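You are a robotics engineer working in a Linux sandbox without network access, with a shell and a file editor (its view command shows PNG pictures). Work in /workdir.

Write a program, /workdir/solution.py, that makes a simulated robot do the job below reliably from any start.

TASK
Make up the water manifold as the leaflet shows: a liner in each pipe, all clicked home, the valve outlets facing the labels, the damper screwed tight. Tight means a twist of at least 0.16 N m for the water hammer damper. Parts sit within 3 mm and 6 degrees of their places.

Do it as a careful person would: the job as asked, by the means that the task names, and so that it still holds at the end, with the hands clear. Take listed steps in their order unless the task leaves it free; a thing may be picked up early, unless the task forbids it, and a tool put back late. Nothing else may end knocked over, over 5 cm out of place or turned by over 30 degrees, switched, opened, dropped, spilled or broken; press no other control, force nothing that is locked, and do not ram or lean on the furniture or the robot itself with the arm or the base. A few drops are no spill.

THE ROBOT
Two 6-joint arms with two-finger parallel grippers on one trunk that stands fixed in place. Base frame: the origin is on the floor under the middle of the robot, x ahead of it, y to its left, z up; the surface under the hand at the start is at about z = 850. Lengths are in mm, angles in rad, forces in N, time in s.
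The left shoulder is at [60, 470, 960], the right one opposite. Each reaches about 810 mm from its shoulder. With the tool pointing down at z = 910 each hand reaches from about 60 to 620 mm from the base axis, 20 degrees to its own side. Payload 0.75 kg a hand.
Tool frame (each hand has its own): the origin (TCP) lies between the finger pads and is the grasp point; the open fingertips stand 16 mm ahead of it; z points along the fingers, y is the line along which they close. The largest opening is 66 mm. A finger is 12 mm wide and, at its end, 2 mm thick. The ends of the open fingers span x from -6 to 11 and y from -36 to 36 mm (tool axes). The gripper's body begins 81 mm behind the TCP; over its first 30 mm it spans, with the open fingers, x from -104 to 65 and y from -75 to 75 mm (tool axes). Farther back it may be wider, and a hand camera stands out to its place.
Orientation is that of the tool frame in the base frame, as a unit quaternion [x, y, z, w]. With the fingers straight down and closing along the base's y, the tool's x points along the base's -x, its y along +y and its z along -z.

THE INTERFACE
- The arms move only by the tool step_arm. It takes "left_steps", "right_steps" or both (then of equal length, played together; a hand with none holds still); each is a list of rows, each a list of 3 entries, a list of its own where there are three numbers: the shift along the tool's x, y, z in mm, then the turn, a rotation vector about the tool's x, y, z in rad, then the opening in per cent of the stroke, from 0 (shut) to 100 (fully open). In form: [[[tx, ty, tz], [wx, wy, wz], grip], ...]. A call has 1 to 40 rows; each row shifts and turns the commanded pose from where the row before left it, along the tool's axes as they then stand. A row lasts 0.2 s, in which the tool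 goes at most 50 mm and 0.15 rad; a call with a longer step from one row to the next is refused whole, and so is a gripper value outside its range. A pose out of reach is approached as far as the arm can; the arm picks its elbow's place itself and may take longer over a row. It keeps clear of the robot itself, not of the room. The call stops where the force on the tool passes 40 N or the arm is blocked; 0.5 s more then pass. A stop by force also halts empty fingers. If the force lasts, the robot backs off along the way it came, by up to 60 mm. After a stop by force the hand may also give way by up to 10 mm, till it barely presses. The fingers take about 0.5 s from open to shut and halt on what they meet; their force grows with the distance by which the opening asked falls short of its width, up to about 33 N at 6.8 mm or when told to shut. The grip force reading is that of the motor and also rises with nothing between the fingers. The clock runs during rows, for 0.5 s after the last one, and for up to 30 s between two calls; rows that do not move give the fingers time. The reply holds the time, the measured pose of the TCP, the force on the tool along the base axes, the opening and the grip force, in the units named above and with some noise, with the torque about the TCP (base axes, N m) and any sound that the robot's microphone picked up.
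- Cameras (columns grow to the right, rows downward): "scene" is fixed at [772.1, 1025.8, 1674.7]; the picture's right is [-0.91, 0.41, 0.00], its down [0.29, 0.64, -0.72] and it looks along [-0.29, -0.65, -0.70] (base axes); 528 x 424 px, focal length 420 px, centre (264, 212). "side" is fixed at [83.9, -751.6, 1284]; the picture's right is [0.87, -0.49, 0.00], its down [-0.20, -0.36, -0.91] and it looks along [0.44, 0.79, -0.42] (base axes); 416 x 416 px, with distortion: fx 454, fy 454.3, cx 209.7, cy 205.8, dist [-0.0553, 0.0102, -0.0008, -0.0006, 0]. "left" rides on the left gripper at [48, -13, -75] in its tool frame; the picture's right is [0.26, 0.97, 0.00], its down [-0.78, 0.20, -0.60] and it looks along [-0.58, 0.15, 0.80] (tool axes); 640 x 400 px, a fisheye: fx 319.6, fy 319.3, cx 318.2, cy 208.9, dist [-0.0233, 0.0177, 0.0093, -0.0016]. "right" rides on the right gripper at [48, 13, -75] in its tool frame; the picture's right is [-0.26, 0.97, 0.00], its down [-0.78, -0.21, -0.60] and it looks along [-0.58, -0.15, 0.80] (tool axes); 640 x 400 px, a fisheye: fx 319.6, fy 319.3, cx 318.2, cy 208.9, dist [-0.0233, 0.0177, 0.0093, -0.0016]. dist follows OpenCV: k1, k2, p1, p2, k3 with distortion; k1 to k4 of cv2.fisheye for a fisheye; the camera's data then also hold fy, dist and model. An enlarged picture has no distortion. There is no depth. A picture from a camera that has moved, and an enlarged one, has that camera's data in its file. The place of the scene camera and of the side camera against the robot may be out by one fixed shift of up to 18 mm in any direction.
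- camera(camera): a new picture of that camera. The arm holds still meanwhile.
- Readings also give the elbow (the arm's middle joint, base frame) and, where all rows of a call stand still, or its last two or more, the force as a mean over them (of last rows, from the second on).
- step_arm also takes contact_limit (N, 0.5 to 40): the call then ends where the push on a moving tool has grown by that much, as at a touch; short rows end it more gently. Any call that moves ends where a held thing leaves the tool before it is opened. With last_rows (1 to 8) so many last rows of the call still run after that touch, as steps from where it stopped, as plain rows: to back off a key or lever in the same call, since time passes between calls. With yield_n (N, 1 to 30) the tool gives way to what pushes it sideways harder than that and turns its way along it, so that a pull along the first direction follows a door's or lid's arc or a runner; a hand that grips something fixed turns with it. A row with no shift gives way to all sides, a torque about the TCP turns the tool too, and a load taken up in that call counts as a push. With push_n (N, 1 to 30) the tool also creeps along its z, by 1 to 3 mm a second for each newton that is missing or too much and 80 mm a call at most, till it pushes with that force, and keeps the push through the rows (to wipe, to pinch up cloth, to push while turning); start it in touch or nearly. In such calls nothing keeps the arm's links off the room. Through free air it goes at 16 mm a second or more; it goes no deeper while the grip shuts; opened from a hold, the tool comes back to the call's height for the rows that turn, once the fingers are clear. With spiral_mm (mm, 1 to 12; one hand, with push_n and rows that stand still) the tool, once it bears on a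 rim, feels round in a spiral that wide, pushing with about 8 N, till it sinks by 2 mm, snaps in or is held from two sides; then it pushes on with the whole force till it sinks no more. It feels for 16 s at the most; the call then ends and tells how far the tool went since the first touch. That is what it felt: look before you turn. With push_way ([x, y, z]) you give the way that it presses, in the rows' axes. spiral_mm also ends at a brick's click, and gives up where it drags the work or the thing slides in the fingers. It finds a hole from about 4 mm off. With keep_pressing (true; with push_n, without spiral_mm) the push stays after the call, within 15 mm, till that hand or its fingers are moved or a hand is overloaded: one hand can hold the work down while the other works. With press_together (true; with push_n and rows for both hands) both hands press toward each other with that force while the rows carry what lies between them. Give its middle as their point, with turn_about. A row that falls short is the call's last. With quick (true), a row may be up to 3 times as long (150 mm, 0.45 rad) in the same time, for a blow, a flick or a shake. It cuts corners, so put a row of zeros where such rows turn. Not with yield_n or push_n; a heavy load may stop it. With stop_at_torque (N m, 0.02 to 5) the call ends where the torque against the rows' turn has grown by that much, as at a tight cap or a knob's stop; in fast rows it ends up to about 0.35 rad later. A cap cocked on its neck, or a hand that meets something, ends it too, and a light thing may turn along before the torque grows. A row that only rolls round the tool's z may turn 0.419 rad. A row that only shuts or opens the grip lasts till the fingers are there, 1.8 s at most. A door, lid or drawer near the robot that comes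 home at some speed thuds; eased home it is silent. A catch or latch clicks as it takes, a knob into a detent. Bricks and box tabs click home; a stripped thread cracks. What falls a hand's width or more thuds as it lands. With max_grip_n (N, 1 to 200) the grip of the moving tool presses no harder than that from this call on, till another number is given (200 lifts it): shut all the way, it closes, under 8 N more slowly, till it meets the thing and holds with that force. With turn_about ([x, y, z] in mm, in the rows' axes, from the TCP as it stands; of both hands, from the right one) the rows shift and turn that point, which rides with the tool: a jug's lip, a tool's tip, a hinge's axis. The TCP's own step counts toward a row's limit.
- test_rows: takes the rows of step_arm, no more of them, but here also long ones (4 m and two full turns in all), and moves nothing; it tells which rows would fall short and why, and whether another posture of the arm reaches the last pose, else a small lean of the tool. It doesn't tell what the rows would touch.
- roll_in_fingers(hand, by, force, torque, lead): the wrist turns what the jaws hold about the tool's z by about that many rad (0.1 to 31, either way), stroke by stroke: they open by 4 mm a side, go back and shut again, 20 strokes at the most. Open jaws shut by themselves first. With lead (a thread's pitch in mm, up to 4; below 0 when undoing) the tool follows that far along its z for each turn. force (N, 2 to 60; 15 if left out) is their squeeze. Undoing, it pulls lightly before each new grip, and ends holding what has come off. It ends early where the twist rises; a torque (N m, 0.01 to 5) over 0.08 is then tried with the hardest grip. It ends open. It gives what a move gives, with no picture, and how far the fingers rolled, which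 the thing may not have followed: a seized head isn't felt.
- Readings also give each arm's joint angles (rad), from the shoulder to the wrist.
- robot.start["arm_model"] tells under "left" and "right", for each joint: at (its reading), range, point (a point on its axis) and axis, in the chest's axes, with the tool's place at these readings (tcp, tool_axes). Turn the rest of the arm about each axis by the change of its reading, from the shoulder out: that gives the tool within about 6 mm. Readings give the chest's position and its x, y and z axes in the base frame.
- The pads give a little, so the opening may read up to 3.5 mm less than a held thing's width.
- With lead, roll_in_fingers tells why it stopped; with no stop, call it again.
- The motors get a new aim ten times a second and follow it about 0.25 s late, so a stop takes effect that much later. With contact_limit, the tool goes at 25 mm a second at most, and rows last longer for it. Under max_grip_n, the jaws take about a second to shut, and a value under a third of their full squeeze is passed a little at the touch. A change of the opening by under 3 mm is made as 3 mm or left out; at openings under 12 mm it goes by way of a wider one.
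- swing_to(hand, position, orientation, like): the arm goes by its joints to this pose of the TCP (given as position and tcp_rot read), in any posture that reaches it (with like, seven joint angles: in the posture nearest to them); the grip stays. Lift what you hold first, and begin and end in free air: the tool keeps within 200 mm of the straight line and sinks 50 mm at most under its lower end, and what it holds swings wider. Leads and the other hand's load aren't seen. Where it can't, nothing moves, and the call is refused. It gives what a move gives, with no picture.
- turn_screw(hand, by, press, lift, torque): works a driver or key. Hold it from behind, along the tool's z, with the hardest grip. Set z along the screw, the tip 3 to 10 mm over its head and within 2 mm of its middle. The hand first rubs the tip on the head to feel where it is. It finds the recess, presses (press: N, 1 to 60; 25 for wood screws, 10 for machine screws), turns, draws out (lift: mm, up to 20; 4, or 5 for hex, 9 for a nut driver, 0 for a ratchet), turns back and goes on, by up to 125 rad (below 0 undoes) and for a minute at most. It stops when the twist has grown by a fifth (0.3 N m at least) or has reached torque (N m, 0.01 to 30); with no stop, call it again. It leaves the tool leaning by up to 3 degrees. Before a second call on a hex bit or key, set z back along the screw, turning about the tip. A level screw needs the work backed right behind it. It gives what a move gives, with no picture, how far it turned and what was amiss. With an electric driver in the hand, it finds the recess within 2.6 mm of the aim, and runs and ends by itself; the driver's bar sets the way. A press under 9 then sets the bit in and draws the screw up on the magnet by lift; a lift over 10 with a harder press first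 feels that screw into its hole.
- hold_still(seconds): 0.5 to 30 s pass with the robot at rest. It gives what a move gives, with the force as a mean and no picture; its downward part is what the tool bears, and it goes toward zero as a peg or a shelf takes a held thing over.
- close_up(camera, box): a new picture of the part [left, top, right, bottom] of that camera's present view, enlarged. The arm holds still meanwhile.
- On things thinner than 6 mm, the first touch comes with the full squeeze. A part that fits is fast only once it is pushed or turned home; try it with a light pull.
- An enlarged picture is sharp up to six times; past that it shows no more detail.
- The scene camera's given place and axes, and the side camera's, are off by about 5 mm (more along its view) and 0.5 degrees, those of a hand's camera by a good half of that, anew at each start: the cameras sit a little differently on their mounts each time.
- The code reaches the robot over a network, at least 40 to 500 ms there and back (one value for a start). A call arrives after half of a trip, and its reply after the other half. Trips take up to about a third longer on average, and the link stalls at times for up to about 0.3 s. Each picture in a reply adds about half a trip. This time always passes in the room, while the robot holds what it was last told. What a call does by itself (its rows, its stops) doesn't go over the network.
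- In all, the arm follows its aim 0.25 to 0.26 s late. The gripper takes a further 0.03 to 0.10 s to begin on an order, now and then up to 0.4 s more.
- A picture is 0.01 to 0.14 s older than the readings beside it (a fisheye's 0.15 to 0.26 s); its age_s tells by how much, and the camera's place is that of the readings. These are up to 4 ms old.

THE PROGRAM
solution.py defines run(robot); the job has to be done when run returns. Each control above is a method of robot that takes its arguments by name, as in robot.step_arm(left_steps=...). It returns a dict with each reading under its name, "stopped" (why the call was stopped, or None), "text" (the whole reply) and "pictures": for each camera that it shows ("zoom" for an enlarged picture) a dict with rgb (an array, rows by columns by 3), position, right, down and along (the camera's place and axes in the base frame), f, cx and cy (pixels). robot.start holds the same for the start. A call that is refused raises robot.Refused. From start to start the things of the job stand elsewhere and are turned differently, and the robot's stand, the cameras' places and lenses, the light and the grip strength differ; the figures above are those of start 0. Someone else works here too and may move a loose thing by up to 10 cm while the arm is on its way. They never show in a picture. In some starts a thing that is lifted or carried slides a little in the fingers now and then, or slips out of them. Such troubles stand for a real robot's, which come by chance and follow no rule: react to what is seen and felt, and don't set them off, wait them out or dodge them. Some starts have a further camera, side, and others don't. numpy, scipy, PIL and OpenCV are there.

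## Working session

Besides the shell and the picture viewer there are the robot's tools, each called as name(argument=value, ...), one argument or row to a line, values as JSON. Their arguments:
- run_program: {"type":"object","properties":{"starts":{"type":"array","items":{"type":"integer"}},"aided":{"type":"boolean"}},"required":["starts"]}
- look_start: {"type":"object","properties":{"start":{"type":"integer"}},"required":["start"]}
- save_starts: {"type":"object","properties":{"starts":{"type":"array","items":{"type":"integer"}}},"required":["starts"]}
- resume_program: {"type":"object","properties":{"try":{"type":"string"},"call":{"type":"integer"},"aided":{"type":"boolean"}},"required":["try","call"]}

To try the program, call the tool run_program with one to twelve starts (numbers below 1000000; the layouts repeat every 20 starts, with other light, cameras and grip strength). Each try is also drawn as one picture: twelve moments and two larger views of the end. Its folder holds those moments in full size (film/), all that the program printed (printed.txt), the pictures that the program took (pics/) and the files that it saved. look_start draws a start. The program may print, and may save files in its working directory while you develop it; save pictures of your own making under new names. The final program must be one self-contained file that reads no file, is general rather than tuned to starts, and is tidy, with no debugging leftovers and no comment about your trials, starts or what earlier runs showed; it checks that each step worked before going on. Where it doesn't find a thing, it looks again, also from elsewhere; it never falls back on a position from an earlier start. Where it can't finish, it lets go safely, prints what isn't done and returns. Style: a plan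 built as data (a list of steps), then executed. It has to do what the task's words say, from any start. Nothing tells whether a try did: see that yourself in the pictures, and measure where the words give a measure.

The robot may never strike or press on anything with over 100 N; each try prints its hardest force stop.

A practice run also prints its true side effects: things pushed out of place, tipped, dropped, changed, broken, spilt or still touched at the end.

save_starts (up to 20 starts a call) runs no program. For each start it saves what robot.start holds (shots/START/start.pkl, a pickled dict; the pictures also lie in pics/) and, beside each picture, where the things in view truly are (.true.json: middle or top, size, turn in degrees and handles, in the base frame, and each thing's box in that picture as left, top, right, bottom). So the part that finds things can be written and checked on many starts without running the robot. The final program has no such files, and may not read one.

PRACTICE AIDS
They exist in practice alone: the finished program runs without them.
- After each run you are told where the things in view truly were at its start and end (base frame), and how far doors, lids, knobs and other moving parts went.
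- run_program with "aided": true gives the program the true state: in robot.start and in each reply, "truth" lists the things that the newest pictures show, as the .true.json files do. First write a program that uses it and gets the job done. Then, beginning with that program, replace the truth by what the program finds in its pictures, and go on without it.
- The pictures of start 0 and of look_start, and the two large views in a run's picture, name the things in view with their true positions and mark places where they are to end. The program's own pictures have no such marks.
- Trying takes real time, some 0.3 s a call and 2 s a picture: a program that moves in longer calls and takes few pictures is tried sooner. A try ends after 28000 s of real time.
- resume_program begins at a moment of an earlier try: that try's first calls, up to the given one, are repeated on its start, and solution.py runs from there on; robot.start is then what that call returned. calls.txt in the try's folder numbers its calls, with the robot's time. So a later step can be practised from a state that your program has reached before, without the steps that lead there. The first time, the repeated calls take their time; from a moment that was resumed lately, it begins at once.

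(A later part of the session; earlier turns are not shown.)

View /workdir/v/m.png

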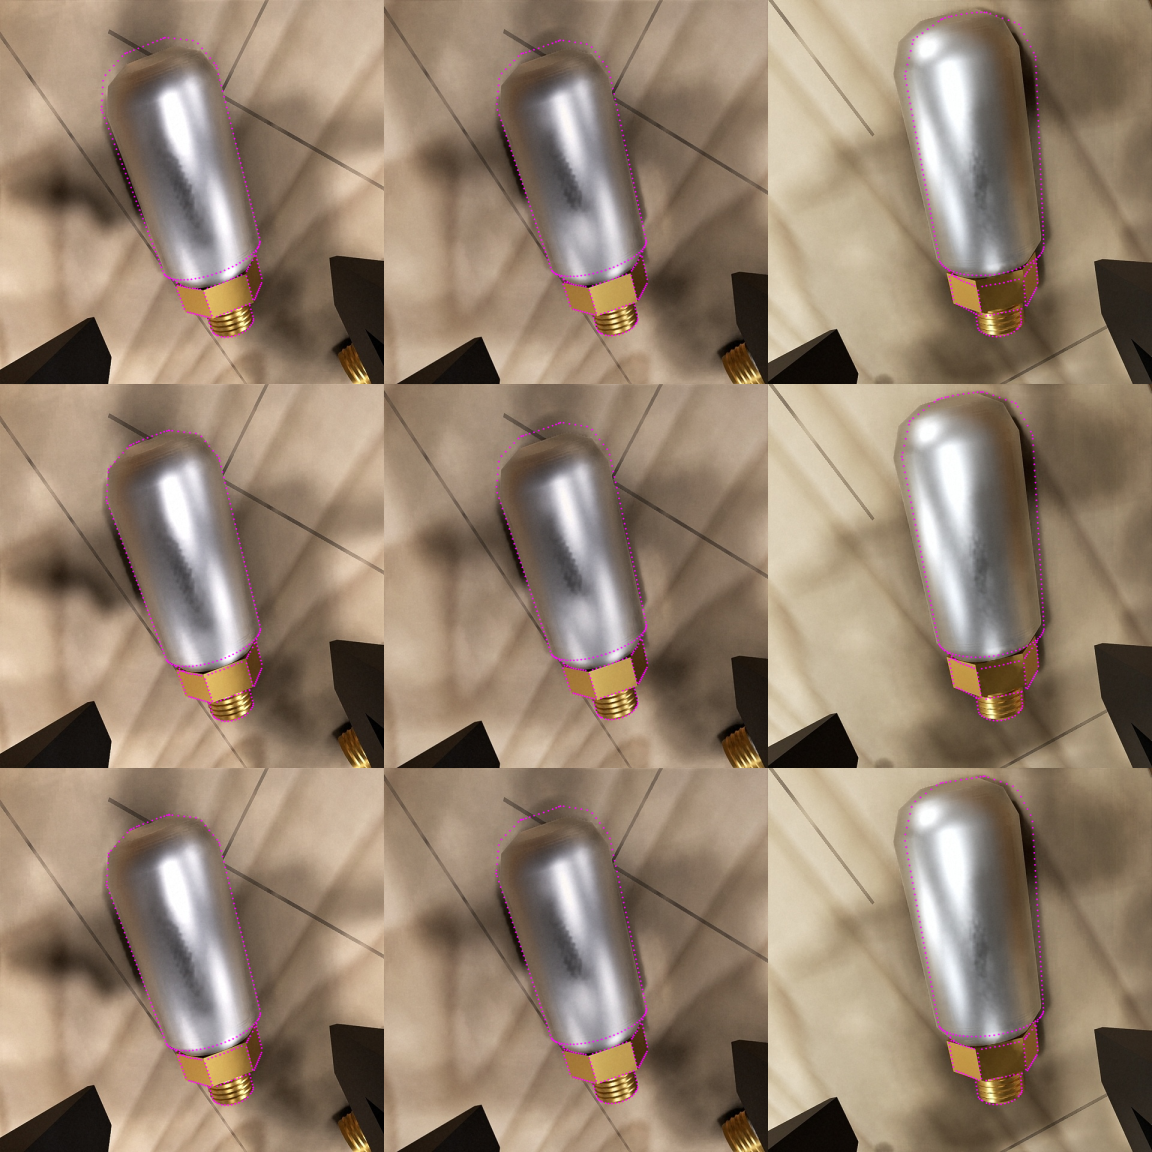

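```bash
cd /workdir && ls -la src dev && wc -l src/*.py && cat src/a_geometry.py src/b_view.py
```

```text
dev:
total 148
drwxr-xr-x  3 agent agent 4096 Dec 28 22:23 .
drwxr-xr-x 10 agent agent 4096 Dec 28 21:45 ..
drwxr-xr-x  2 agent agent 4096 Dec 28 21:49 __pycache__
-rw-r--r--  1 agent agent 1340 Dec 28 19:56 an1.py
-rw-r--r--  1 agent agent 1783 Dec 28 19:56 an2.py
-rw-r--r--  1 agent agent  448 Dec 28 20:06 cal0.npy
-rw-r--r--  1 agent agent 2640 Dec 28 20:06 cal1.py
-rw-r--r--  1 agent agent  448 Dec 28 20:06 cal9.npy
-rw-r--r--  1 agent agent 1093 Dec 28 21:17 col.py
-rw-r--r--  1 agent agent 1080 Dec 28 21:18 col2.py
-rw-r--r--  1 agent agent 1875 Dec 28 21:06 det.py
-rw-r--r--  1 agent agent 1453 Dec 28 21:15 det2.py
-rw-r--r--  1 agent agent  908 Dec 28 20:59 dprof.py
-rw-r--r--  1 agent agent 8028 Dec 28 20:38 exp.py
-rw-r--r--  1 agent agent 1372 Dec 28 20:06 fing.py
-rw-r--r--  1 agent agent 1497 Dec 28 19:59 geo1.py
-rw-r--r--  1 agent agent 2533 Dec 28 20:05 geo2.py
-rw-r--r--  1 agent agent 1202 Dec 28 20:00 geo3.py
-rw-r--r--  1 agent agent  657 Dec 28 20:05 geo4.py
-rw-r--r--  1 agent agent 2908 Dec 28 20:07 geo5.py
-rw-r--r--  1 agent agent 1003 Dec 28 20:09 geo6.py
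-rw-r--r--  1 agent agent 1476 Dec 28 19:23 kin.py
-rw-r--r--  1 agent agent  638 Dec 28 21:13 leaf.py
-rw-r--r--  1 agent agent 3554 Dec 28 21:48 lib.py
-rw-r--r--  1 agent agent  735 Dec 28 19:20 mont.py
-rw-r--r--  1 agent agent 1237 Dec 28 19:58 ortho.py
-rw-r--r--  1 agent agent 1170 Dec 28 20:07 prof.py
-rw-r--r--  1 agent agent 4677 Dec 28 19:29 sfm.py
-rw-r--r--  1 agent agent  905 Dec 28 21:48 show.py
-rw-r--r--  1 agent agent  799 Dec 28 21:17 st.py
-rw-r--r--  1 agent agent 1072 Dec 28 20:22 t1.py
-rw-r--r--  1 agent agent  931 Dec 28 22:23 t_damp.py
-rw-r--r--  1 agent agent  433 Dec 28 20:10 t_ik.py
-rw-r--r--  1 agent agent 1190 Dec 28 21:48 t_meet.py
-rw-r--r--  1 agent agent 3461 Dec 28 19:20 x.py

src:
total 136
drwxr-xr-x  2 agent agent  4096 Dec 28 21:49 .
drwxr-xr-x 10 agent agent  4096 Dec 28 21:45 ..
-rw-r--r--  1 agent agent  5830 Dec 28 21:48 a_geometry.py
-rw-r--r--  1 agent agent 11244 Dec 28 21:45 b_view.py
-rw-r--r--  1 agent agent 17321 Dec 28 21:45 c_shapes.py
-rw-r--r--  1 agent agent  3481 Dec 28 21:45 d_bench.py
-rw-r--r--  1 agent agent  9163 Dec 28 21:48 e_arm.py
-rw-r--r--  1 agent agent  1894 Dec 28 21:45 f_calibration.py
-rw-r--r--  1 agent agent 15508 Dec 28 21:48 g_finding.py
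-rw-r--r--  1 agent agent  7297 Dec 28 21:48 h_workshop.py
-rw-r--r--  1 agent agent  7914 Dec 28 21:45 i_survey.py
-rw-r--r--  1 agent agent 18782 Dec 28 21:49 j_handling.py
-rw-r--r--  1 agent agent 10738 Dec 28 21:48 k_fitting.py
-rw-r--r--  1 agent agent  2755 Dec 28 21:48 z_plan.py
   174 src/a_geometry.py
   217 src/b_view.py
   320 src/c_shapes.py
    84 src/d_bench.py
   204 src/e_arm.py
    42 src/f_calibration.py
   293 src/g_finding.py
   144 src/h_workshop.py
   163 src/i_survey.py
   384 src/j_handling.py
   223 src/k_fitting.py
    85 src/z_plan.py
  2333 total
import copy
import itertools
import math
from collections import Counter
from dataclasses import dataclass, field

import cv2
import numpy as np
from scipy.optimize import least_squares
from scipy.spatial import cKDTree
from scipy.spatial.transform import Rotation

# ---------------------------------------------------------------- geometry

X, Y, Z = np.eye(3)
DEG = math.pi / 180
DOWN = np.diag([-1.0, 1.0, -1.0])       # tool axes with the fingers straight down


class Trouble(Exception):
    """A step did not work; the caller may look again and retry."""


class Lost(Exception):
    """Trying again would not help."""


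def vec(*values):
    return np.array(values, float)


def unit(v):
    return v / np.maximum(np.linalg.norm(v, axis=-1, keepdims=True), 1e-12)


def norm(v):
    return float(np.linalg.norm(v))


def turn(rotvec):
    return cv2.Rodrigues(np.asarray(rotvec, float))[0]


def rotvec(rotation):
    return Rotation.from_matrix(rotation).as_rotvec()


def turn_onto(a, b):
    """The smallest rotation that takes direction a to direction b."""
    axis = np.cross(a, b)
    return turn(unit(axis) * math.atan2(norm(axis), a @ b))


def angle(a, b):
    return math.atan2(norm(np.cross(a, b)), a @ b)


def heading(v):
    return math.atan2(v[1], v[0])


def wrap(a):
    return (a + math.pi) % (2 * math.pi) - math.pi


def frame(rotation=None, origin=(0, 0, 0)):
    pose = np.eye(4)
    if rotation is not None:
        pose[:3, :3] = rotation
    pose[:3, 3] = origin
    return pose


def inverse(pose):
    return frame(pose[:3, :3].T, -pose[:3, :3].T @ pose[:3, 3])


def carry(pose, points):
    return np.asarray(points, float) @ pose[:3, :3].T + pose[:3, 3]


def shifted(pose, shift):
    return frame(pose[:3, :3], pose[:3, 3] + shift)


def from_twist(twist):
    return frame(turn(twist[:3]), twist[3:])


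def to_twist(pose):
    return np.r_[rotvec(pose[:3, :3]), pose[:3, 3]]


def adjoint(pose):
    """Takes a twist from the pose's own frame to the outer one."""
    rotation = pose[:3, :3]
    return np.block([[rotation, np.zeros((3, 3))], [np.cross(pose[:3, 3], rotation.T).T, rotation]])


def blend(a, b, share):
    """The pose that lies the given share of the way from a to b."""
    return a @ from_twist(to_twist(inverse(a) @ b) * share)


def circle(middle, radius, count=12):
    around = np.arange(count) * 2 * math.pi / count
    return middle + radius * np.c_[np.cos(around), np.sin(around), 0 * around]


class Chain:
    """One arm's six joints, as the robot describes them."""

    JOINTS = [0, 1, 3, 4, 5, 6]

    def __init__(self, start, side):
        model = start["arm_model"][side]
        chest = frame(np.array(start["chest axes"]).T, start["chest position"])
        self.home = np.array(model["at"])[self.JOINTS]
        self.low, self.high = np.array(model["range"])[self.JOINTS].T
        self.points = carry(chest, np.array(model["point"])[self.JOINTS])
        self.axes = unit(np.array(model["axis"])[self.JOINTS] @ chest[:3, :3].T)
        axes = Rotation.from_matrix(chest[:3, :3] @ np.array(model["tool_axes"]).T).as_matrix()
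        self.tool = frame(axes, carry(chest, model["tcp"]))

    def links(self, joints):
        """The tool's pose, and each joint's axis and a point on it."""
        rotation, shift = np.eye(3), np.zeros(3)
        axes, points = np.empty((6, 3)), np.empty((6, 3))
        for i in range(6):
            axes[i], points[i] = rotation @ self.axes[i], rotation @ self.points[i] + shift
            rotation = rotation @ turn(self.axes[i] * (joints[i] - self.home[i]))
            shift = points[i] - rotation @ self.points[i]
        return frame(rotation, shift) @ self.tool, axes, points

    def pose(self, joints):
        return self.links(joints)[0]

    def solve(self, goal, joints):
        """Joint angles near the given ones that reach the goal, or None."""
        joints = np.array(joints, float)
        for _ in range(40):
            pose, axes, points = self.links(joints)
            error = np.r_[(goal[:3, 3] - pose[:3, 3]) / 200, rotvec(goal[:3, :3] @ pose[:3, :3].T)]
            if norm(error) < 1e-4:
                return joints
            jacobian = np.r_[np.cross(axes, pose[:3, 3] - points).T / 200, axes.T]
            step = np.linalg.solve(jacobian.T @ jacobian + 1e-4 * np.eye(6), jacobian.T @ error)
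            joints = np.clip(joints + step / max(1, np.abs(step).max() / 0.4), self.low, self.high)
        return None

    def guess(self, goal):
        """Joint angles that reach the goal with the elbow up and the wrist bent downward, or None."""
        shoulder, elbow, wrist = self.points[[1, 2, 4]]
        upper, fore = norm(elbow - shoulder), norm(wrist - elbow)
        now, then = wrist - shoulder, carry(goal @ inverse(self.tool), wrist) - shoulder
        if not 120 < norm(then) < upper + fore - 0.5:
            return None

        def bend(span):
            return math.acos((span ** 2 - upper ** 2 - fore ** 2) / (2 * upper * fore))

        def lean(v):
            return math.atan2(math.hypot(*v[:2]), v[2]) - math.asin(fore * math.sin(bend(norm(v))) / norm(v))

        joints = self.home + (wrap(heading(then) - heading(now)) * self.axes[0, 2], lean(then) - lean(now),
                              bend(norm(then)) - bend(norm(now)), 0, 0, 0)
        pose, axes, points = self.links(joints)
        onward = unit(points[4] - points[3])
        joints[3] += math.atan2(np.cross(pose[:3, 2], goal[:3, 2]) @ axes[3],
                                np.cross(pose[:3, 2], onward) @ np.cross(goal[:3, 2], onward))
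        joints[4] += angle(onward, goal[:3, 2]) - angle(onward, pose[:3, 2])
        pose, axes, _ = self.links(joints)
        joints[5] += math.atan2(np.cross(pose[:3, 0], goal[:3, 0]) @ axes[5], pose[:3, 0] @ goal[:3, 0])
        return wrap(joints)


# ---------------------------------------------------------------- pictures

EDGE_HALF = 0.04        # tone step a pixel at which an edge counts by half


class View:
    """A picture with its lens and the camera's pose (x right, y down, z along)."""

    def __init__(self, picture, pose=None):
        self.rgb = picture["rgb"]
        self.focal = vec(picture["f"], picture.get("fy", picture["f"]))
        self.middle = vec(picture["cx"], picture["cy"]) - 0.5
        self.fisheye = picture["dist"] if picture.get("model") == "fisheye" else None
        axes = np.c_[picture["right"], picture["down"], picture["along"]]
        self.told = frame(Rotation.from_matrix(axes).as_matrix(), picture["position"])
        self.pose = self.told if pose is None else pose
        self.size = vec(self.rgb.shape[1], self.rgb.shape[0])
        self.hand = None        # (tool pose, opening) of the hand that carries the camera
        self.screens = []       # things that hide what is behind them, as (shape, pose)
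        self.blurred = {}

    @property
    def eye(self):
        return self.pose[:3, 3]

    def tones(self, step=1):
        """Log brightness and two log colour ratios, smoothed for reading every step pixels."""
        if step not in self.blurred:
            logs = np.log(cv2.GaussianBlur(self.rgb.astype(np.float32), (0, 0), 0.7 * step) + 25)
            red, green, blue = np.moveaxis(logs, 2, 0)
            self.blurred[step] = np.dstack([logs.mean(2), 2.5 * (red - green), 2.5 * ((red + green) / 2 - blue)])
        return self.blurred[step]

    def bend(self, theta):
        k, square = self.fisheye, theta ** 2
        return 1 + square * (k[0] + square * (k[1] + square * (k[2] + square * k[3])))

    def project(self, points):
        local = (np.asarray(points, float) - self.eye) @ self.pose[:3, :3]
        if self.fisheye is None:
            scale = 1 / np.maximum(local[..., 2], 1e-3)
        else:
            radius = np.maximum(np.hypot(local[..., 0], local[..., 1]), 1e-9)
            theta = np.minimum(np.arctan2(radius, local[..., 2]), 1.5)
            scale = theta * self.bend(theta) / radius
        return local[..., :2] * scale[..., None] * self.focal + self.middle

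    def rays(self, pixels):
        flat = (np.asarray(pixels, float) - self.middle) / self.focal
        if self.fisheye is not None:
            bent = np.maximum(np.linalg.norm(flat, axis=-1), 1e-9)
            theta = bent
            for _ in range(6):
                theta = bent / self.bend(theta)
            flat = flat * (np.tan(theta) / bent)[..., None]
        return unit(np.concatenate([flat, np.ones_like(flat[..., :1])], -1)) @ self.pose[:3, :3].T

    def on_level(self, pixels, height):
        rays = self.rays(pixels)
        return self.eye + rays * ((height - self.eye[2]) / np.minimum(rays[..., 2], -1e-3))[..., None]

    def shows(self, pixels, margin=2):
        return np.all((pixels >= margin) & (pixels <= self.size - 1 - margin), axis=-1)

    def sees(self, points):
        """Which points are in the picture and not behind the hand's own fingers."""
        seen = self.shows(self.project(points), 3)
        if self.hand is not None:
            back = inverse(self.hand[0])
            seen &= ~behind_fingers(carry(back, self.eye), carry(back, points), self.hand[1])
        for shape, pose in self.screens:
            seen &= ~shape.hides(carry(inverse(pose), points), carry(inverse(pose), self.eye))
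        return seen

    def past_fingers(self):
        """Which pixels look past the hand's own fingers."""
        pixels = np.stack(np.meshgrid(*(np.arange(2, size, 4) for size in self.size)), -1)
        back = inverse(self.hand[0])
        points = carry(back, self.eye + 200 * self.rays(pixels.reshape(-1, 2)))
        free = ~behind_fingers(carry(back, self.eye), points, self.hand[1]).reshape(pixels.shape[:2])
        return cv2.resize(cv2.erode(free.astype(np.uint8), np.ones((3, 3))), self.rgb.shape[1::-1]) > 0

    def scale_at(self, point):
        """Pixels to the millimetre at that point."""
        across = unit(np.cross(point - self.eye, self.pose[:3, 0]))
        return norm(self.project(point + across) - self.project(point))

    def read(self, pixels, step=1):
        grid = np.asarray(pixels, np.float32).reshape(len(pixels), -1, 2)
        values = cv2.remap(self.tones(step), grid, None, cv2.INTER_LINEAR, borderMode=cv2.BORDER_REPLICATE)
        return values.reshape(np.shape(pixels)[:-1] + (3,))


def edge_strength(slope, cues):
    """How much of an edge each tone slope is; a cue's direction says what is expected, its length how surely."""
    size = np.linalg.norm(slope, axis=-1)
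    sure = np.linalg.norm(cues, axis=1)[:, None]
    return np.maximum(size * (1 - sure) + np.einsum("nkc,nc->nk", slope, cues), 0)


def edge_weight(strength):
    return strength ** 2 / (strength ** 2 + EDGE_HALF ** 2) * (1 + np.minimum(strength, 0.2) / 0.2) / 2


class Outline:
    """The edges that a shape at some pose should show in one view."""

    def __init__(self, view, shape, pose):
        points, tangents, outwards, cues = shape.edges(carry(inverse(pose), view.eye))
        keep = view.sees(carry(pose, points))
        self.view, self.points, self.cues = view, points[keep], cues[keep]
        world = carry(pose, self.points)
        self.pixels = view.project(world)
        self.slopes = np.stack([view.project(world + 0.1 * axis) - self.pixels for axis in pose[:3, :3].T], 2) / 0.1
        normals = unit(np.einsum("nij,nj->ni", self.slopes, tangents[keep]))[:, ::-1] * (-1, 1)
        facing = np.einsum("ni,nij,nj->n", normals, self.slopes, outwards[keep])
        self.normals = normals * np.where(facing < 0, -1, 1)[:, None]

    def jacobian(self, directions):
        """How the edge points move along the given picture directions under a twist of the shape."""
        gradient = np.einsum("ni,nij->nj", np.broadcast_to(directions, self.pixels.shape), self.slopes)
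        return np.c_[np.cross(self.points, gradient), gradient]

    def best_shift(self, reach, step):
        """The shift in the picture, up to reach pixels, that lays the outline on most edges."""
        count = math.ceil(reach / step)
        shifts = np.mgrid[-count:count + 1, -count:count + 1].reshape(2, -1).T * float(step)
        shifts = shifts[np.linalg.norm(shifts, axis=1) <= reach + step / 2]
        some = slice(None, None, 1 + len(self.pixels) // 200)
        places, across = self.pixels[some, None] + shifts, self.normals[some, None] * step
        slope = (self.view.read(places + across, step) - self.view.read(places - across, step)) / 2
        score = edge_weight(edge_strength(slope, self.cues[some])).mean(0)
        return shifts[np.argmax(score * (1 - 0.1 * np.linalg.norm(shifts, axis=1) / reach))]

    def edges_near(self, reach, step):
        """For each sample, the few strongest edges along its normal: offsets and weights."""
        count = math.ceil(reach / step) + 2
        offsets = np.arange(-count, count + 1.0) * step
        line = self.pixels[:, None] + self.normals[:, None] * offsets[:, None]
        along = self.normals[:, None, ::-1] * (1.5, -1.5) * step
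        tones = sum(self.view.read(line + k * along, step) for k in (-1, 0, 1)) / 3
        strength = edge_strength((tones[:, 2:] - tones[:, :-2]) / 2, self.cues)
        before, here, after = strength[:, :-2], strength[:, 1:-1], strength[:, 2:]
        place = offsets[2:-2] + step * np.clip((after - before) / (2 * (2 * here - before - after) + 1e-9), -0.5, 0.5)
        weight = ((here > before) & (here >= after)) * edge_weight(here)
        best = np.argsort(-weight, axis=1)[:, :4]
        return np.take_along_axis(place, best, 1), np.take_along_axis(weight, best, 1)


@dataclass
class Fit:
    pose: np.ndarray
    support: float = 0.0    # share of the expected edges that were found
    count: int = 0          # edge samples in view
    information: np.ndarray = field(default_factory=lambda: np.zeros((6, 6)))


def spread(turns, shifts, about=np.eye(4)):
    """Inverse covariance of a twist from its spreads (degrees, mm) about and along the axes of the given frame."""
    weights = 1 / np.r_[np.broadcast_to(turns, 3) * DEG, np.broadcast_to(shifts, 3)] ** 2
    basis = adjoint(inverse(about))
    return basis.T @ np.diag(weights) @ basis


def reading_step(pixels):
    return 2 ** int(np.clip(round(math.log2(max(pixels, 1))), 0, 4))


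def fit_edges(views, shape, pose, prior, reach=0.0, slack=1.5, anchor=None):
    """Move the shape from the given pose till its edges lie on the pictures' edges.

    prior is the inverse covariance of a twist about the anchor pose, in the shape's frame. The shape is first
    sought up to reach mm sideways in the first view; after that its edges may be slack mm off.
    """
    anchor = pose if anchor is None else anchor
    scales = [view.scale_at(carry(pose, shape.middle)) for view in views]
    if reach:
        outline = Outline(views[0], shape, pose)
        if len(outline.points) < 10:
            return Fit(pose)
        shift = outline.best_shift(reach * scales[0], reading_step(max(reach / 9, slack / 2) * scales[0]))
        jacobian = np.r_[outline.jacobian(vec(1, 0)), outline.jacobian(vec(0, 1))]
        goal = np.repeat(shift, len(outline.points))
        weight = 100 / len(goal)
        pose = pose @ from_twist(np.linalg.solve(weight * jacobian.T @ jacobian + prior, weight * jacobian.T @ goal))
    result = Fit(pose)
    for level in list(np.geomspace(slack, 0.25, math.ceil(math.log2(slack / 0.25)) + 1)) + [0.2]:
        terms = []
        for view, scale in zip(views, scales):
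            outline, width = Outline(view, shape, pose), max(level * scale, 0.9)
            if len(outline.points) >= 6:
                place, weight = outline.edges_near(2.5 * width + 1, reading_step(width / 1.5))
                terms.append((outline.jacobian(outline.normals) / width, place / width, weight))
        if not terms:
            return Fit(pose)
        jacobian, place, weight = (np.concatenate(part) for part in zip(*terms))
        gone, step = to_twist(inverse(anchor) @ pose), np.zeros(6)
        for _ in range(5):
            pull = weight * np.exp(-0.5 * (place - (jacobian @ step)[:, None]) ** 2)
            total = pull.sum(1)
            trust = total / (total + 0.15) * np.minimum(total, 1) / 2
            goal = (pull * place).sum(1) / (total + 1e-9)
            information = jacobian.T @ (jacobian * trust[:, None])
            step = np.linalg.solve(information + prior, jacobian.T @ (trust * goal) - prior @ gone)
        pose = pose @ from_twist(step)
        found = (np.minimum(2.5 * weight, 1) * np.exp(-0.5 * ((place - (jacobian @ step)[:, None]) / 1.4) ** 2)).max(1)
        result = Fit(pose, float(found.mean()), len(found), information)
    return result


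def fit_part(views, shape, pose, prior, reach=0.0, slack=1.5):
    """fit_edges for a part whose corners, if it has any, may lie at any turn about its axis."""
    spins = [frame(turn(Z * spin)) for spin in shape.spins]
    fits = [fit_edges(views, shape, pose @ spin, adjoint(spin).T @ prior @ adjoint(spin), reach, slack) for spin in spins]
    return max(fits, key=lambda fit: fit.support)
```

```bash
cd /workdir && cat src/c_shapes.py src/d_bench.py
```

```text
# ---------------------------------------------------------------- shapes

# Tone of each material (see View.tones) against that of the bench's wood, and how far it can be relied on.
WOOD_HUE = vec(0.27, 0.52)
MATERIALS = {
    "wood": (vec(0, 0, 0), 1.0),
    "white": (vec(0.25, -0.25, -0.5), 1.0),
    "grey": (vec(-0.45, -0.3, -0.6), 0.9),
    "steel": (vec(-0.1, -0.3, -0.6), 0.6),
    "mirror": (vec(-0.3, 0, 0), 0.2),
    "brass": (vec(-0.3, 0.4, 1.6), 0.8),
    "dark": (vec(-1.2, -0.3, -0.5), 0.9),
    "bore": (vec(-0.8, 0.7, 1.2), 0.8),
    "red": (vec(-0.5, 2.6, 0.6), 1.0),
    "blue": (vec(-0.4, -1.3, -2.4), 1.0),
    "green": (vec(-0.4, -1.9, -0.2), 1.0),
    "yellow": (vec(-0.1, 0, 1.5), 1.0),
}


def cue(inner, outer):
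    """What an edge from one material to another should look like; outer None is any background."""
    if outer is None:
        return 0.4 * cue(inner, "wood")
    (first, a), (second, b) = MATERIALS[inner], MATERIALS[outer]
    return unit(second - first) * min(a, b)


class Turned:
    """A solid of revolution. Its profile runs (height, radius, material from there on) from foot to top."""

    def __init__(self, profile, place=np.eye(4), rough=(), creases=()):
        self.place = place
        self.creases = set(creases)     # rings that show although the material is the same on both sides
        self.height, self.radius = np.array([p[:2] for p in profile], float).T
        self.materials = [p[2] for p in profile[:-1]]
        self.rough = set(rough)         # faces that are not truly round and give no outline
        self.normals = unit(np.c_[np.diff(self.height), -np.diff(self.radius)])     # (radial, axial)

    def blocks(self, points, eye):
        """Whether the solid lies between each point and the eye (both in the part's frame)."""
        back = inverse(self.place)
        p, d = carry(back, points)[:, None], unit(carry(back, eye) - carry(back, points))[:, None]
        z0, z1, r0, r1 = self.height[:-1], self.height[1:], self.radius[:-1], self.radius[1:]
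        flat = np.abs(z1 - z0) < 1e-6
        slope = (r1 - r0) / np.where(flat, 1, z1 - z0)
        here, rate = r0 + slope * (p[..., 2] - z0), slope * d[..., 2]
        a = (d[..., :2] ** 2).sum(-1) - rate ** 2
        b = (p[..., :2] * d[..., :2]).sum(-1) - here * rate
        root = b ** 2 - a * ((p[..., :2] ** 2).sum(-1) - here ** 2)
        hit = np.zeros(root.shape, bool)
        for sign in (-1, 1):
            t = (-b + sign * np.sqrt(np.maximum(root, 0))) / np.where(np.abs(a) < 1e-9, 1e-9, a)
            z = p[..., 2] + t * d[..., 2]
            hit |= ~flat & (root > 0) & (t > 0) & ((z - z0) * (z - z1) < 0)
        t = (z0 - p[..., 2]) / np.where(np.abs(d[..., 2]) < 1e-9, 1e-9, d[..., 2])
        reach = np.linalg.norm(p[..., :2] + t[..., None] * d[..., :2], axis=-1)
        return (hit | flat & (t > 0) & ((reach - r0) * (reach - r1) < 0)).any(1)

    def edges(self, eye, behind, pitch):
        """Outline and material borders as seen from the eye, hidden or not, with a lift off the surface."""
        eye = carry(inverse(self.place), eye)
        rows = []
        for i, (radial, axial) in enumerate(self.normals):
            z0, z1, r0, r1 = *self.height[i:i + 2], *self.radius[i:i + 2]
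            cosine = (radial * r0 + axial * (z0 - eye[2])) / (radial * math.hypot(*eye[:2]) + 1e-9)
            if i in self.rough or radial < 0.1 or abs(cosine) >= 1:
                continue
            count = int(math.hypot(z1 - z0, r1 - r0) / pitch)
            share = (np.arange(count)[:, None] + 0.5) / max(count, 1)
            for sign in (-1, 1):
                a = heading(eye) + sign * math.acos(cosine)
                out = vec(math.cos(a), math.sin(a), 0)
                line, normal = out * (r1 - r0) + Z * (z1 - z0), out * radial + Z * axial
                rows.append(np.c_[out * r0 + Z * z0 + share * line,
                                  np.tile(np.r_[line, normal, cue(self.materials[i], behind), normal], (count, 1))])
        for i in range(1, len(self.normals)):
            if i in self.rough or i - 1 in self.rough:
                continue
            a = np.arange(0.05, 2 * math.pi, pitch / self.radius[i])
            out = np.c_[np.cos(a), np.sin(a), 0 * a]
            ring = out * self.radius[i] + Z * self.height[i]
            lower, upper = (out * n[0] + Z * n[1] for n in self.normals[i - 1:i + 1])
            sight = unit(eye - ring)
            front, then = (lower * sight).sum(1) > 0.03, (upper * sight).sum(1) > 0.03
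            before, after = self.materials[i - 1:i + 1]
            onward = np.cross(upper + lower, np.cross(Z, out))
            hollow = min(self.normals[i - 1][0], self.normals[i][0]) < -0.1
            convex = self.normals[i - 1][0] * self.normals[i][1] - self.normals[i - 1][1] * self.normals[i][0] > 0
            cases = [(front & then & (before != after or i in self.creases), onward, cue(before, after)),
                     (front & ~then & convex, upper + lower, cue(before, after if hollow else behind)),
                     (~front & then & convex, upper + lower, cue(after, before if hollow else behind))]
            for keep, outward, look in cases:
                rows.append(np.c_[ring, np.cross(Z, out), outward, np.tile(look, (len(a), 1)), unit(upper + lower)][keep])
        rows = np.vstack(rows)
        axes = self.place[:3, :3].T
        return carry(self.place, rows[:, :3]), rows[:, 3:6] @ axes, rows[:, 6:9] @ axes, rows[:, 9:12], rows[:, 12:] @ axes

    def skin(self, pitch):
        """Points spread over the surface, with their normals and materials."""
        points, normals, names = [], [], []
        for i, (radial, axial) in enumerate(self.normals):
            z0, z1, r0, r1 = *self.height[i:i + 2], *self.radius[i:i + 2]
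            count = round(math.hypot(z1 - z0, r1 - r0) / pitch)
            for share in (np.arange(count) + 0.5) / max(count, 1):
                r = r0 + share * (r1 - r0)
                a = np.arange(0, 2 * math.pi, pitch / r)
                out = np.c_[np.cos(a), np.sin(a), 0 * a]
                points.append(out * r + Z * (z0 + share * (z1 - z0)))
                normals.append(out * radial + Z * axial)
                names += [self.materials[i]] * len(a)
        return carry(self.place, np.vstack(points)), np.vstack(normals) @ self.place[:3, :3].T, np.array(names)


class Prism:
    """A regular prism between two heights, with a corner toward +x."""

    def __init__(self, low, high, corner, sides, material):
        self.low, self.high, self.sides, self.material = low, high, sides, material
        self.corners = circle(np.zeros(3), corner, sides)
        self.faces = unit(self.corners + np.roll(self.corners, -1, 0))
        self.planes = np.r_[np.c_[self.faces, np.full(sides, corner * math.cos(math.pi / sides))],
                            [(0, 0, 1, high), (0, 0, -1, -low)]]

    def blocks(self, points, eye):
        return crosses(self.planes, eye, points)

    def edges(self, eye, behind, pitch):
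        rows, count = [], self.sides
        front = self.planes[:, :3] @ eye > self.planes[:, 3]
        for i, (corner, onward) in enumerate(zip(self.corners, np.roll(self.corners, -1, 0) - self.corners)):
            low, high = corner + Z * self.low, corner + Z * self.high
            for start, line, other in ((low, high - low, (i - 1) % count), (high, onward, count), (low, onward, count + 1)):
                if front[i] != front[other] or front[i] and self.material == "brass":
                    lift = unit(self.planes[i, :3] + self.planes[other, :3])
                    look = cue(self.material, behind) * (front[i] != front[other])
                    share = np.linspace(0.1, 0.9, int(norm(line) / pitch))[:, None]
                    rows.append(np.c_[start + share * line, np.tile(np.r_[line, lift, look, lift], (len(share), 1))])
        return np.split(np.vstack(rows), 5, axis=1)

    def skin(self, pitch):
        u, v = np.mgrid[0.1:1:0.2, self.low + pitch / 2:self.high:pitch].reshape(2, -1, 1)
        points = [a * (1 - u) + b * u + Z * v for a, b in zip(self.corners, np.roll(self.corners, -1, 0))]
        return np.vstack(points), np.repeat(self.faces, len(u), 0), np.full(self.sides * len(u), self.material)


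class Block:
    """A box that hides what is in it or behind it."""

    def __init__(self, low, high):
        self.low, self.high = vec(*low), vec(*high)
        self.planes = np.c_[np.r_[np.eye(3), -np.eye(3)], np.r_[self.high, -self.low]]

    def hides(self, points, eye):
        return crosses(self.planes, eye, points)


def crosses(planes, eye, points):
    """Whether the line from the eye to each point passes through the convex solid n . p <= d."""
    rate = (points - eye) @ planes[:, :3].T
    t = (planes[:, 3] - planes[:, :3] @ eye) / np.where(np.abs(rate) < 1e-9, 1e-9, rate)
    return np.where(rate < 0, t, 0).max(1, initial=0) < np.where(rate >= 0, t, 1).min(1, initial=1)


class Shape:
    """Solids in one frame: the origin is the middle of the foot, z points to the top."""

    def __init__(self, *solids, behind="wood", pitch=1.3):
        self.solids, self.behind, self.pitch = solids, behind, pitch
        self.length, self.radius = solids[0].height.max(), solids[0].radius.max()
        self.middle = Z * self.length / 2
        self.sunk = -1.0    # what lies under this height is out of sight
        self.skin = [np.concatenate(part) for part in zip(*(s.skin(1.6) for s in solids))]
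        names, counts = np.unique(self.skin[2][self.skin[2] != "dark"], return_counts=True)
        self.colour = names[np.argmax(counts)]
        sides = [solid.sides for solid in solids if isinstance(solid, Prism)]
        self.spins = [k * 2 * math.pi / sides[0] / 3 for k in range(3)] if sides else [0.0]

    def aloft(self):
        """The same shape against an unknown background."""
        other = copy.copy(self)
        other.behind = None
        return other

    def above(self, height):
        """The same shape standing in a hole of that depth."""
        other = copy.copy(self)
        other.sunk, other.skin = height, [part[self.skin[0][:, 2] > height] for part in self.skin]
        other.middle = Z * (height + self.length) / 2
        return other

    def hides(self, points, eye):
        return np.any([solid.blocks(points, eye) for solid in self.solids], axis=0)

    def edges(self, eye):
        parts = zip(*(solid.edges(eye, self.behind, self.pitch) for solid in self.solids))
        points, tangents, outwards, cues, lifts = (np.concatenate(part) for part in parts)
        seen = ~self.hides(points + 0.08 * lifts, eye) & (points[:, 2] > self.sunk)
        return points[seen], tangents[seen], outwards[seen], cues[seen]


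FINGERTIP = 16.0
# A finger as planes (n, d) with n . p <= d inside, in tool axes with y counted outward from the pad.
FINGER = np.array([(0, 0, 1, 17.2), (0, -1, -0.07, -0.1), (0, 1, 0.47, 10.0), (0, 1, 0, 27.5),
                   (-1, 0, 0.42, 12.0), (1, 0, 0.33, 13.6), (0, 0, -1, 72.0)])


def behind_fingers(eye, points, opening):
    """Whether a finger lies between the eye and each point (tool axes)."""
    return np.any([crosses(FINGER, eye * (1, sign, 1) - Y * opening / 2, points * (1, sign, 1) - Y * opening / 2)
                   for sign in (1, -1)], axis=0)


MARK = 22.4             # a pipe has a thick line this far from its foot
LINER_FLANGE = 1.7


def pipe_shape(length, colour, lined=False):
    wall = [(0.6, 0, "dark"), (0.6, 5.65, colour), (0, 6.2, colour), (0, 6.9, colour), (0.6, 7.5, colour),
            (MARK - 0.7, 7.5, "dark"), (MARK + 0.7, 7.5, colour), (length - 0.6, 7.5, colour)]
    if lined:
        top = length + LINER_FLANGE
        return Shape(Turned(wall + [(length, 7.05, "mirror"), (top, 7.05, "mirror"), (top, 4.25, "dark"), (top, 0, None)],
                            creases=[9]), behind=None, pitch=1.0)
    return Shape(Turned(wall + [(length, 6.9, colour), (length, 6.2, colour), (length - 0.6, 5.65, "dark"),
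                                (length - 0.6, 0, None)]), pitch=1.0)


def wheel_shape(colour):
    return Shape(Turned([(0, 0, "dark"), (0, 3.4, colour), (0, 8, colour), (10, 8, colour), (10, 15.2, colour),
                         (11.7, 16.1, colour), (20.8, 16.1, colour), (22.7, 15.2, colour), (22.7, 0, None)],
                        rough=[5], creases=[2, 7]), Prism(11.7, 20.8, 17, 10, colour))


SOCKET = [(20, 0, "dark"), (20, 7.65, "dark"), (1.2, 7.65, "white"), (0, 9.2, "white"), (0, 12.3, "white"),
          (3, 12.9, "white"), (14, 12.9, "white"), (17, 12.4, "white")]
OUTLET_HEIGHT = 34.8
SHAPES = {
    "damper": Shape(Turned([(0, 0, "brass"), (0, 6.5, "brass"), (1, 7.4, "brass"), (12, 7.4, "brass"), (22, 7.4, "brass"),
                            (22, 12.3, "mirror"), (27, 16, "steel"), (74.5, 16, "steel"), (81, 12.6, "steel"),
                            (84, 5.5, "steel"), (84, 0, None)]), Prism(12, 22, 13.86, 6, "brass")),
    "short pipe": pipe_shape(84, "grey"),
    "long pipe": pipe_shape(128, "grey"),
    "pipe stub": pipe_shape(58, "red"),
    "liner": Shape(Turned([(0, 0, "mirror"), (0, 4.4, "mirror"), (1.6, 5.25, "mirror"), (25, 5.25, "mirror"),
                           (25, 7.05, "mirror"), (26.7, 7.05, "steel"), (26.7, 4.25, "dark"), (26.7, 0, None)]), pitch=0.8),
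    "stop end": Shape(Turned(SOCKET + [(27.9, 12.4, "white"), (31.9, 8.8, "white"), (31.9, 0, None)], creases=[9])),
    "valve": Shape(Turned(SOCKET + [(45.9, 12.4, "white"), (49.9, 8.8, "white"), (49.9, 3.2, "brass"),
                                    (59.8, 3.2, "brass"), (61.3, 2.2, "brass"), (61.3, 0, None)], creases=[9]),
                   Turned([(8, 0, "white"), (8, 8.45, "white"), (19.3, 8.45, "brass"), (19.3, 10.3, "brass"),
                           (29.2, 10.3, "brass"), (29.2, 6.5, "dark"), (29.2, 0, None)],
                          frame(turn(Y * math.pi / 2), Z * OUTLET_HEIGHT))),
    "blue wheel": wheel_shape("blue"),
    "green wheel": wheel_shape("green"),
    "yellow wheel": wheel_shape("yellow"),
}
LINED = {kind: pipe_shape(SHAPES[kind].length, SHAPES[kind].colour, True) for kind in SHAPES if "pipe" in kind}

PORT_PITCH = 60.0
PORT_TOP = 75.0
LABEL_AT = vec(-44.0, 0, 18.2)
LABEL_HALF = vec(7.5, 25.0, 0)
PORTS = {"sink": 2, "washer": 1, "dishes": 0, "spare": -1, "damper": -2}
LABEL_COLOURS = {"sink": "blue", "washer": "green", "dishes": "yellow", "spare": "white", "damper": "white"}


class Manifold:
    """The labels and port mouths. The origin is on the bench under the middle port, the labels lie toward -x."""

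    middle = vec(-20, 0, 45)
    board, body = Block((-56, -165, 0), (40, 165, 19)), Block((-18, -158, 0), (18, 158, 76))

    def __init__(self):
        rows = []
        for name, index in PORTS.items():
            for across, along, count in ((X, Y, 24), (-X, Y, 24), (Y, X, 8), (-Y, X, 8)):
                share = np.linspace(-0.9, 0.9, count)[:, None]
                points = LABEL_AT + Y * index * PORT_PITCH + (across + along * share) * LABEL_HALF
                rows.append(np.c_[points, np.tile(np.r_[along, across, cue(LABEL_COLOURS[name], "wood")], (count, 1))])
        self.labels = np.vstack(rows)
        collet = [(60, 12.5, "brass"), (72, 12.5, "brass"), (72, 11.55, "white"), (75, 11.55, "white"),
                  (75, 9.2, "white"), (73.8, 7.65, "white"), (72, 7.65, "bore"), (60, 7.65, None)]
        self.collet = Shape(Turned(collet, rough=[0]), behind=None, pitch=1.8)
        boss = [(60, 13.5, "brass"), (73.3, 13.5, "brass"), (74, 12.9, "brass"), (74, 9.2, "brass"), (72.5, 7.65, "bore"),
                (60, 7.65, None)]
        self.boss = Shape(Turned(boss, rough=[0], creases=[1, 2, 3]), behind=None, pitch=1.8)

    def edges(self, eye):
        parts = [np.split(self.labels, 4, axis=1)]
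        for index in (2, 1, 0, -1):
            points, *rest = self.collet.edges(eye - Y * index * PORT_PITCH)
            parts.append([points + Y * index * PORT_PITCH, *rest])
        return [np.concatenate(part) for part in zip(*parts)]


class Leaflet:
    """The page on its stand. The origin is its lower right corner, it runs along +y and leans back toward +x."""

    SLOPE = vec(148, 0, 268)    # from the lower edge to the upper one
    WIDTH = 440.0
    middle = SLOPE / 2
    foot = Block((0, 0, 0), (192, WIDTH, 5))

    def __init__(self):
        self.steps = [self.foot] + [Block((x - 4, 0, 0), (x + 4, self.WIDTH, 8 + x * self.SLOPE[2] / self.SLOPE[0]))
                                    for x in range(0, 152, 4)]
        up, share = unit(self.SLOPE), np.linspace(0.02, 0.98, 70)[:, None]
        self.rows = np.vstack([np.c_[start + share * line, np.tile(np.r_[line, out, cue("white", behind)], (len(share), 1))]
                               for start, line, out, behind in ((0, self.SLOPE, -Y, None), (0, Y * 240, -up, "wood"),
                                                                (self.SLOPE, Y * 240, up, None))])

    def edges(self, eye):
        return np.split(self.rows, 4, axis=1)

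    def hides(self, points, eye):
        front = unit(np.cross(self.SLOPE, Y))
        return crosses(np.array([(*front, 3), (*-front, 9), (0, -1, 0, 3), (0, 1, 0, self.WIDTH), (0, 0, -1, 0),
                                 (0, 0, 1, self.SLOPE[2])]), eye, points) | self.foot.hides(points, eye)


# ---------------------------------------------------------------- what stands in the way

def box_points(low, high, pitch):
    """Points on the faces of a box."""
    grid = np.stack(np.meshgrid(*(np.linspace(a, b, max(2, round((b - a) / pitch) + 1)) for a, b in zip(low, high))), -1)
    points = grid.reshape(-1, 3)
    return points[((points == low) | (points == high)).any(1)]


def finger_points():
    rows = []
    for z in (16, 12, 8, 4, 0, -5, -10, -16, -22, -30, -38, -46, -56, -68):
        back = FINGERTIP - z
        for x in np.linspace(max(-3.5 - 0.42 * back, -30), min(7 + 0.3 * back, 27), 3 + int(back) // 14):
            rows += [(x, y, z) for y in np.linspace(0.07 * back, min(1 + 0.47 * back, 26), 2 + int(back) // 25)]
    return np.array(rows)


FINGER_POINTS = finger_points()
BODY_POINTS = np.vstack([box_points((-42, -78, -100), (28, 78, -72), 11),      # rail
                         box_points((38, -28, -94), (65, 28, -68), 10),        # camera
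                         box_points((-122, -26, -140), (-42, 26, -94), 13),    # bracket opposite the camera
                         box_points((-40, -36, -230), (28, 36, -100), 24)])    # wrist


def hand_points(opening):
    finger = FINGER_POINTS + Y * opening / 2
    return np.vstack([finger, finger * (1, -1, 1), BODY_POINTS])


class Relief:
    """How high things stand over each spot of the bench."""

    CELL = 2.0
    CORNER = vec(-100, -900)

    def __init__(self, level):
        self.level = level
        self.heights = np.full((550, 950), level, np.float32)

    def copy(self):
        other = Relief(self.level)
        other.heights = self.heights.copy()
        return other

    def cells(self, points):
        index = np.rint((np.asarray(points)[..., :2] - self.CORNER) / self.CELL).astype(int)
        return np.clip(index[..., 0], 0, 549), np.clip(index[..., 1], 0, 949)

    def add_points(self, points):
        np.maximum.at(self.heights, self.cells(points), points[:, 2].astype(np.float32))

    def add_slab(self, corners, top, outside=False):
        mask = np.zeros(self.heights.shape, np.uint8)
        cv2.fillPoly(mask, [np.c_[self.cells(corners)[::-1]].astype(np.int32)], 1)
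        covered = (mask > 0) != outside
        self.heights[covered] = np.maximum(self.heights[covered], top)

    def add_block(self, block, pose):
        (x0, y0, _), (x1, y1, top) = block.low, block.high
        self.add_slab(carry(pose, [(x0, y0, 0), (x1, y0, 0), (x1, y1, 0), (x0, y1, 0)]), pose[2, 3] + top)

    def merged(self, other):
        both = self.copy()
        np.maximum(both.heights, other.heights, out=both.heights)
        return both

    def grown(self, margin, rise=0.0):
        """The relief with everything on the bench wider by the margin and higher by the rise."""
        other, size = Relief(self.level), 2 * round(margin / self.CELL) + 1
        other.heights = cv2.dilate(self.heights, cv2.getStructuringElement(cv2.MORPH_ELLIPSE, (size, size)))
        other.heights[other.heights > self.level + 1] += rise
        return other

    def gap(self, points):
        """The least height of the points over what is under them."""
        return float((points[..., 2] - self.heights[self.cells(points)]).min())

    def hits(self, points):
        """How many of the points lie in something that stands on the bench."""
        heights = self.heights[self.cells(points)]
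        return int(((points[..., 2] < heights) & (heights > self.level + 1)).sum())
```

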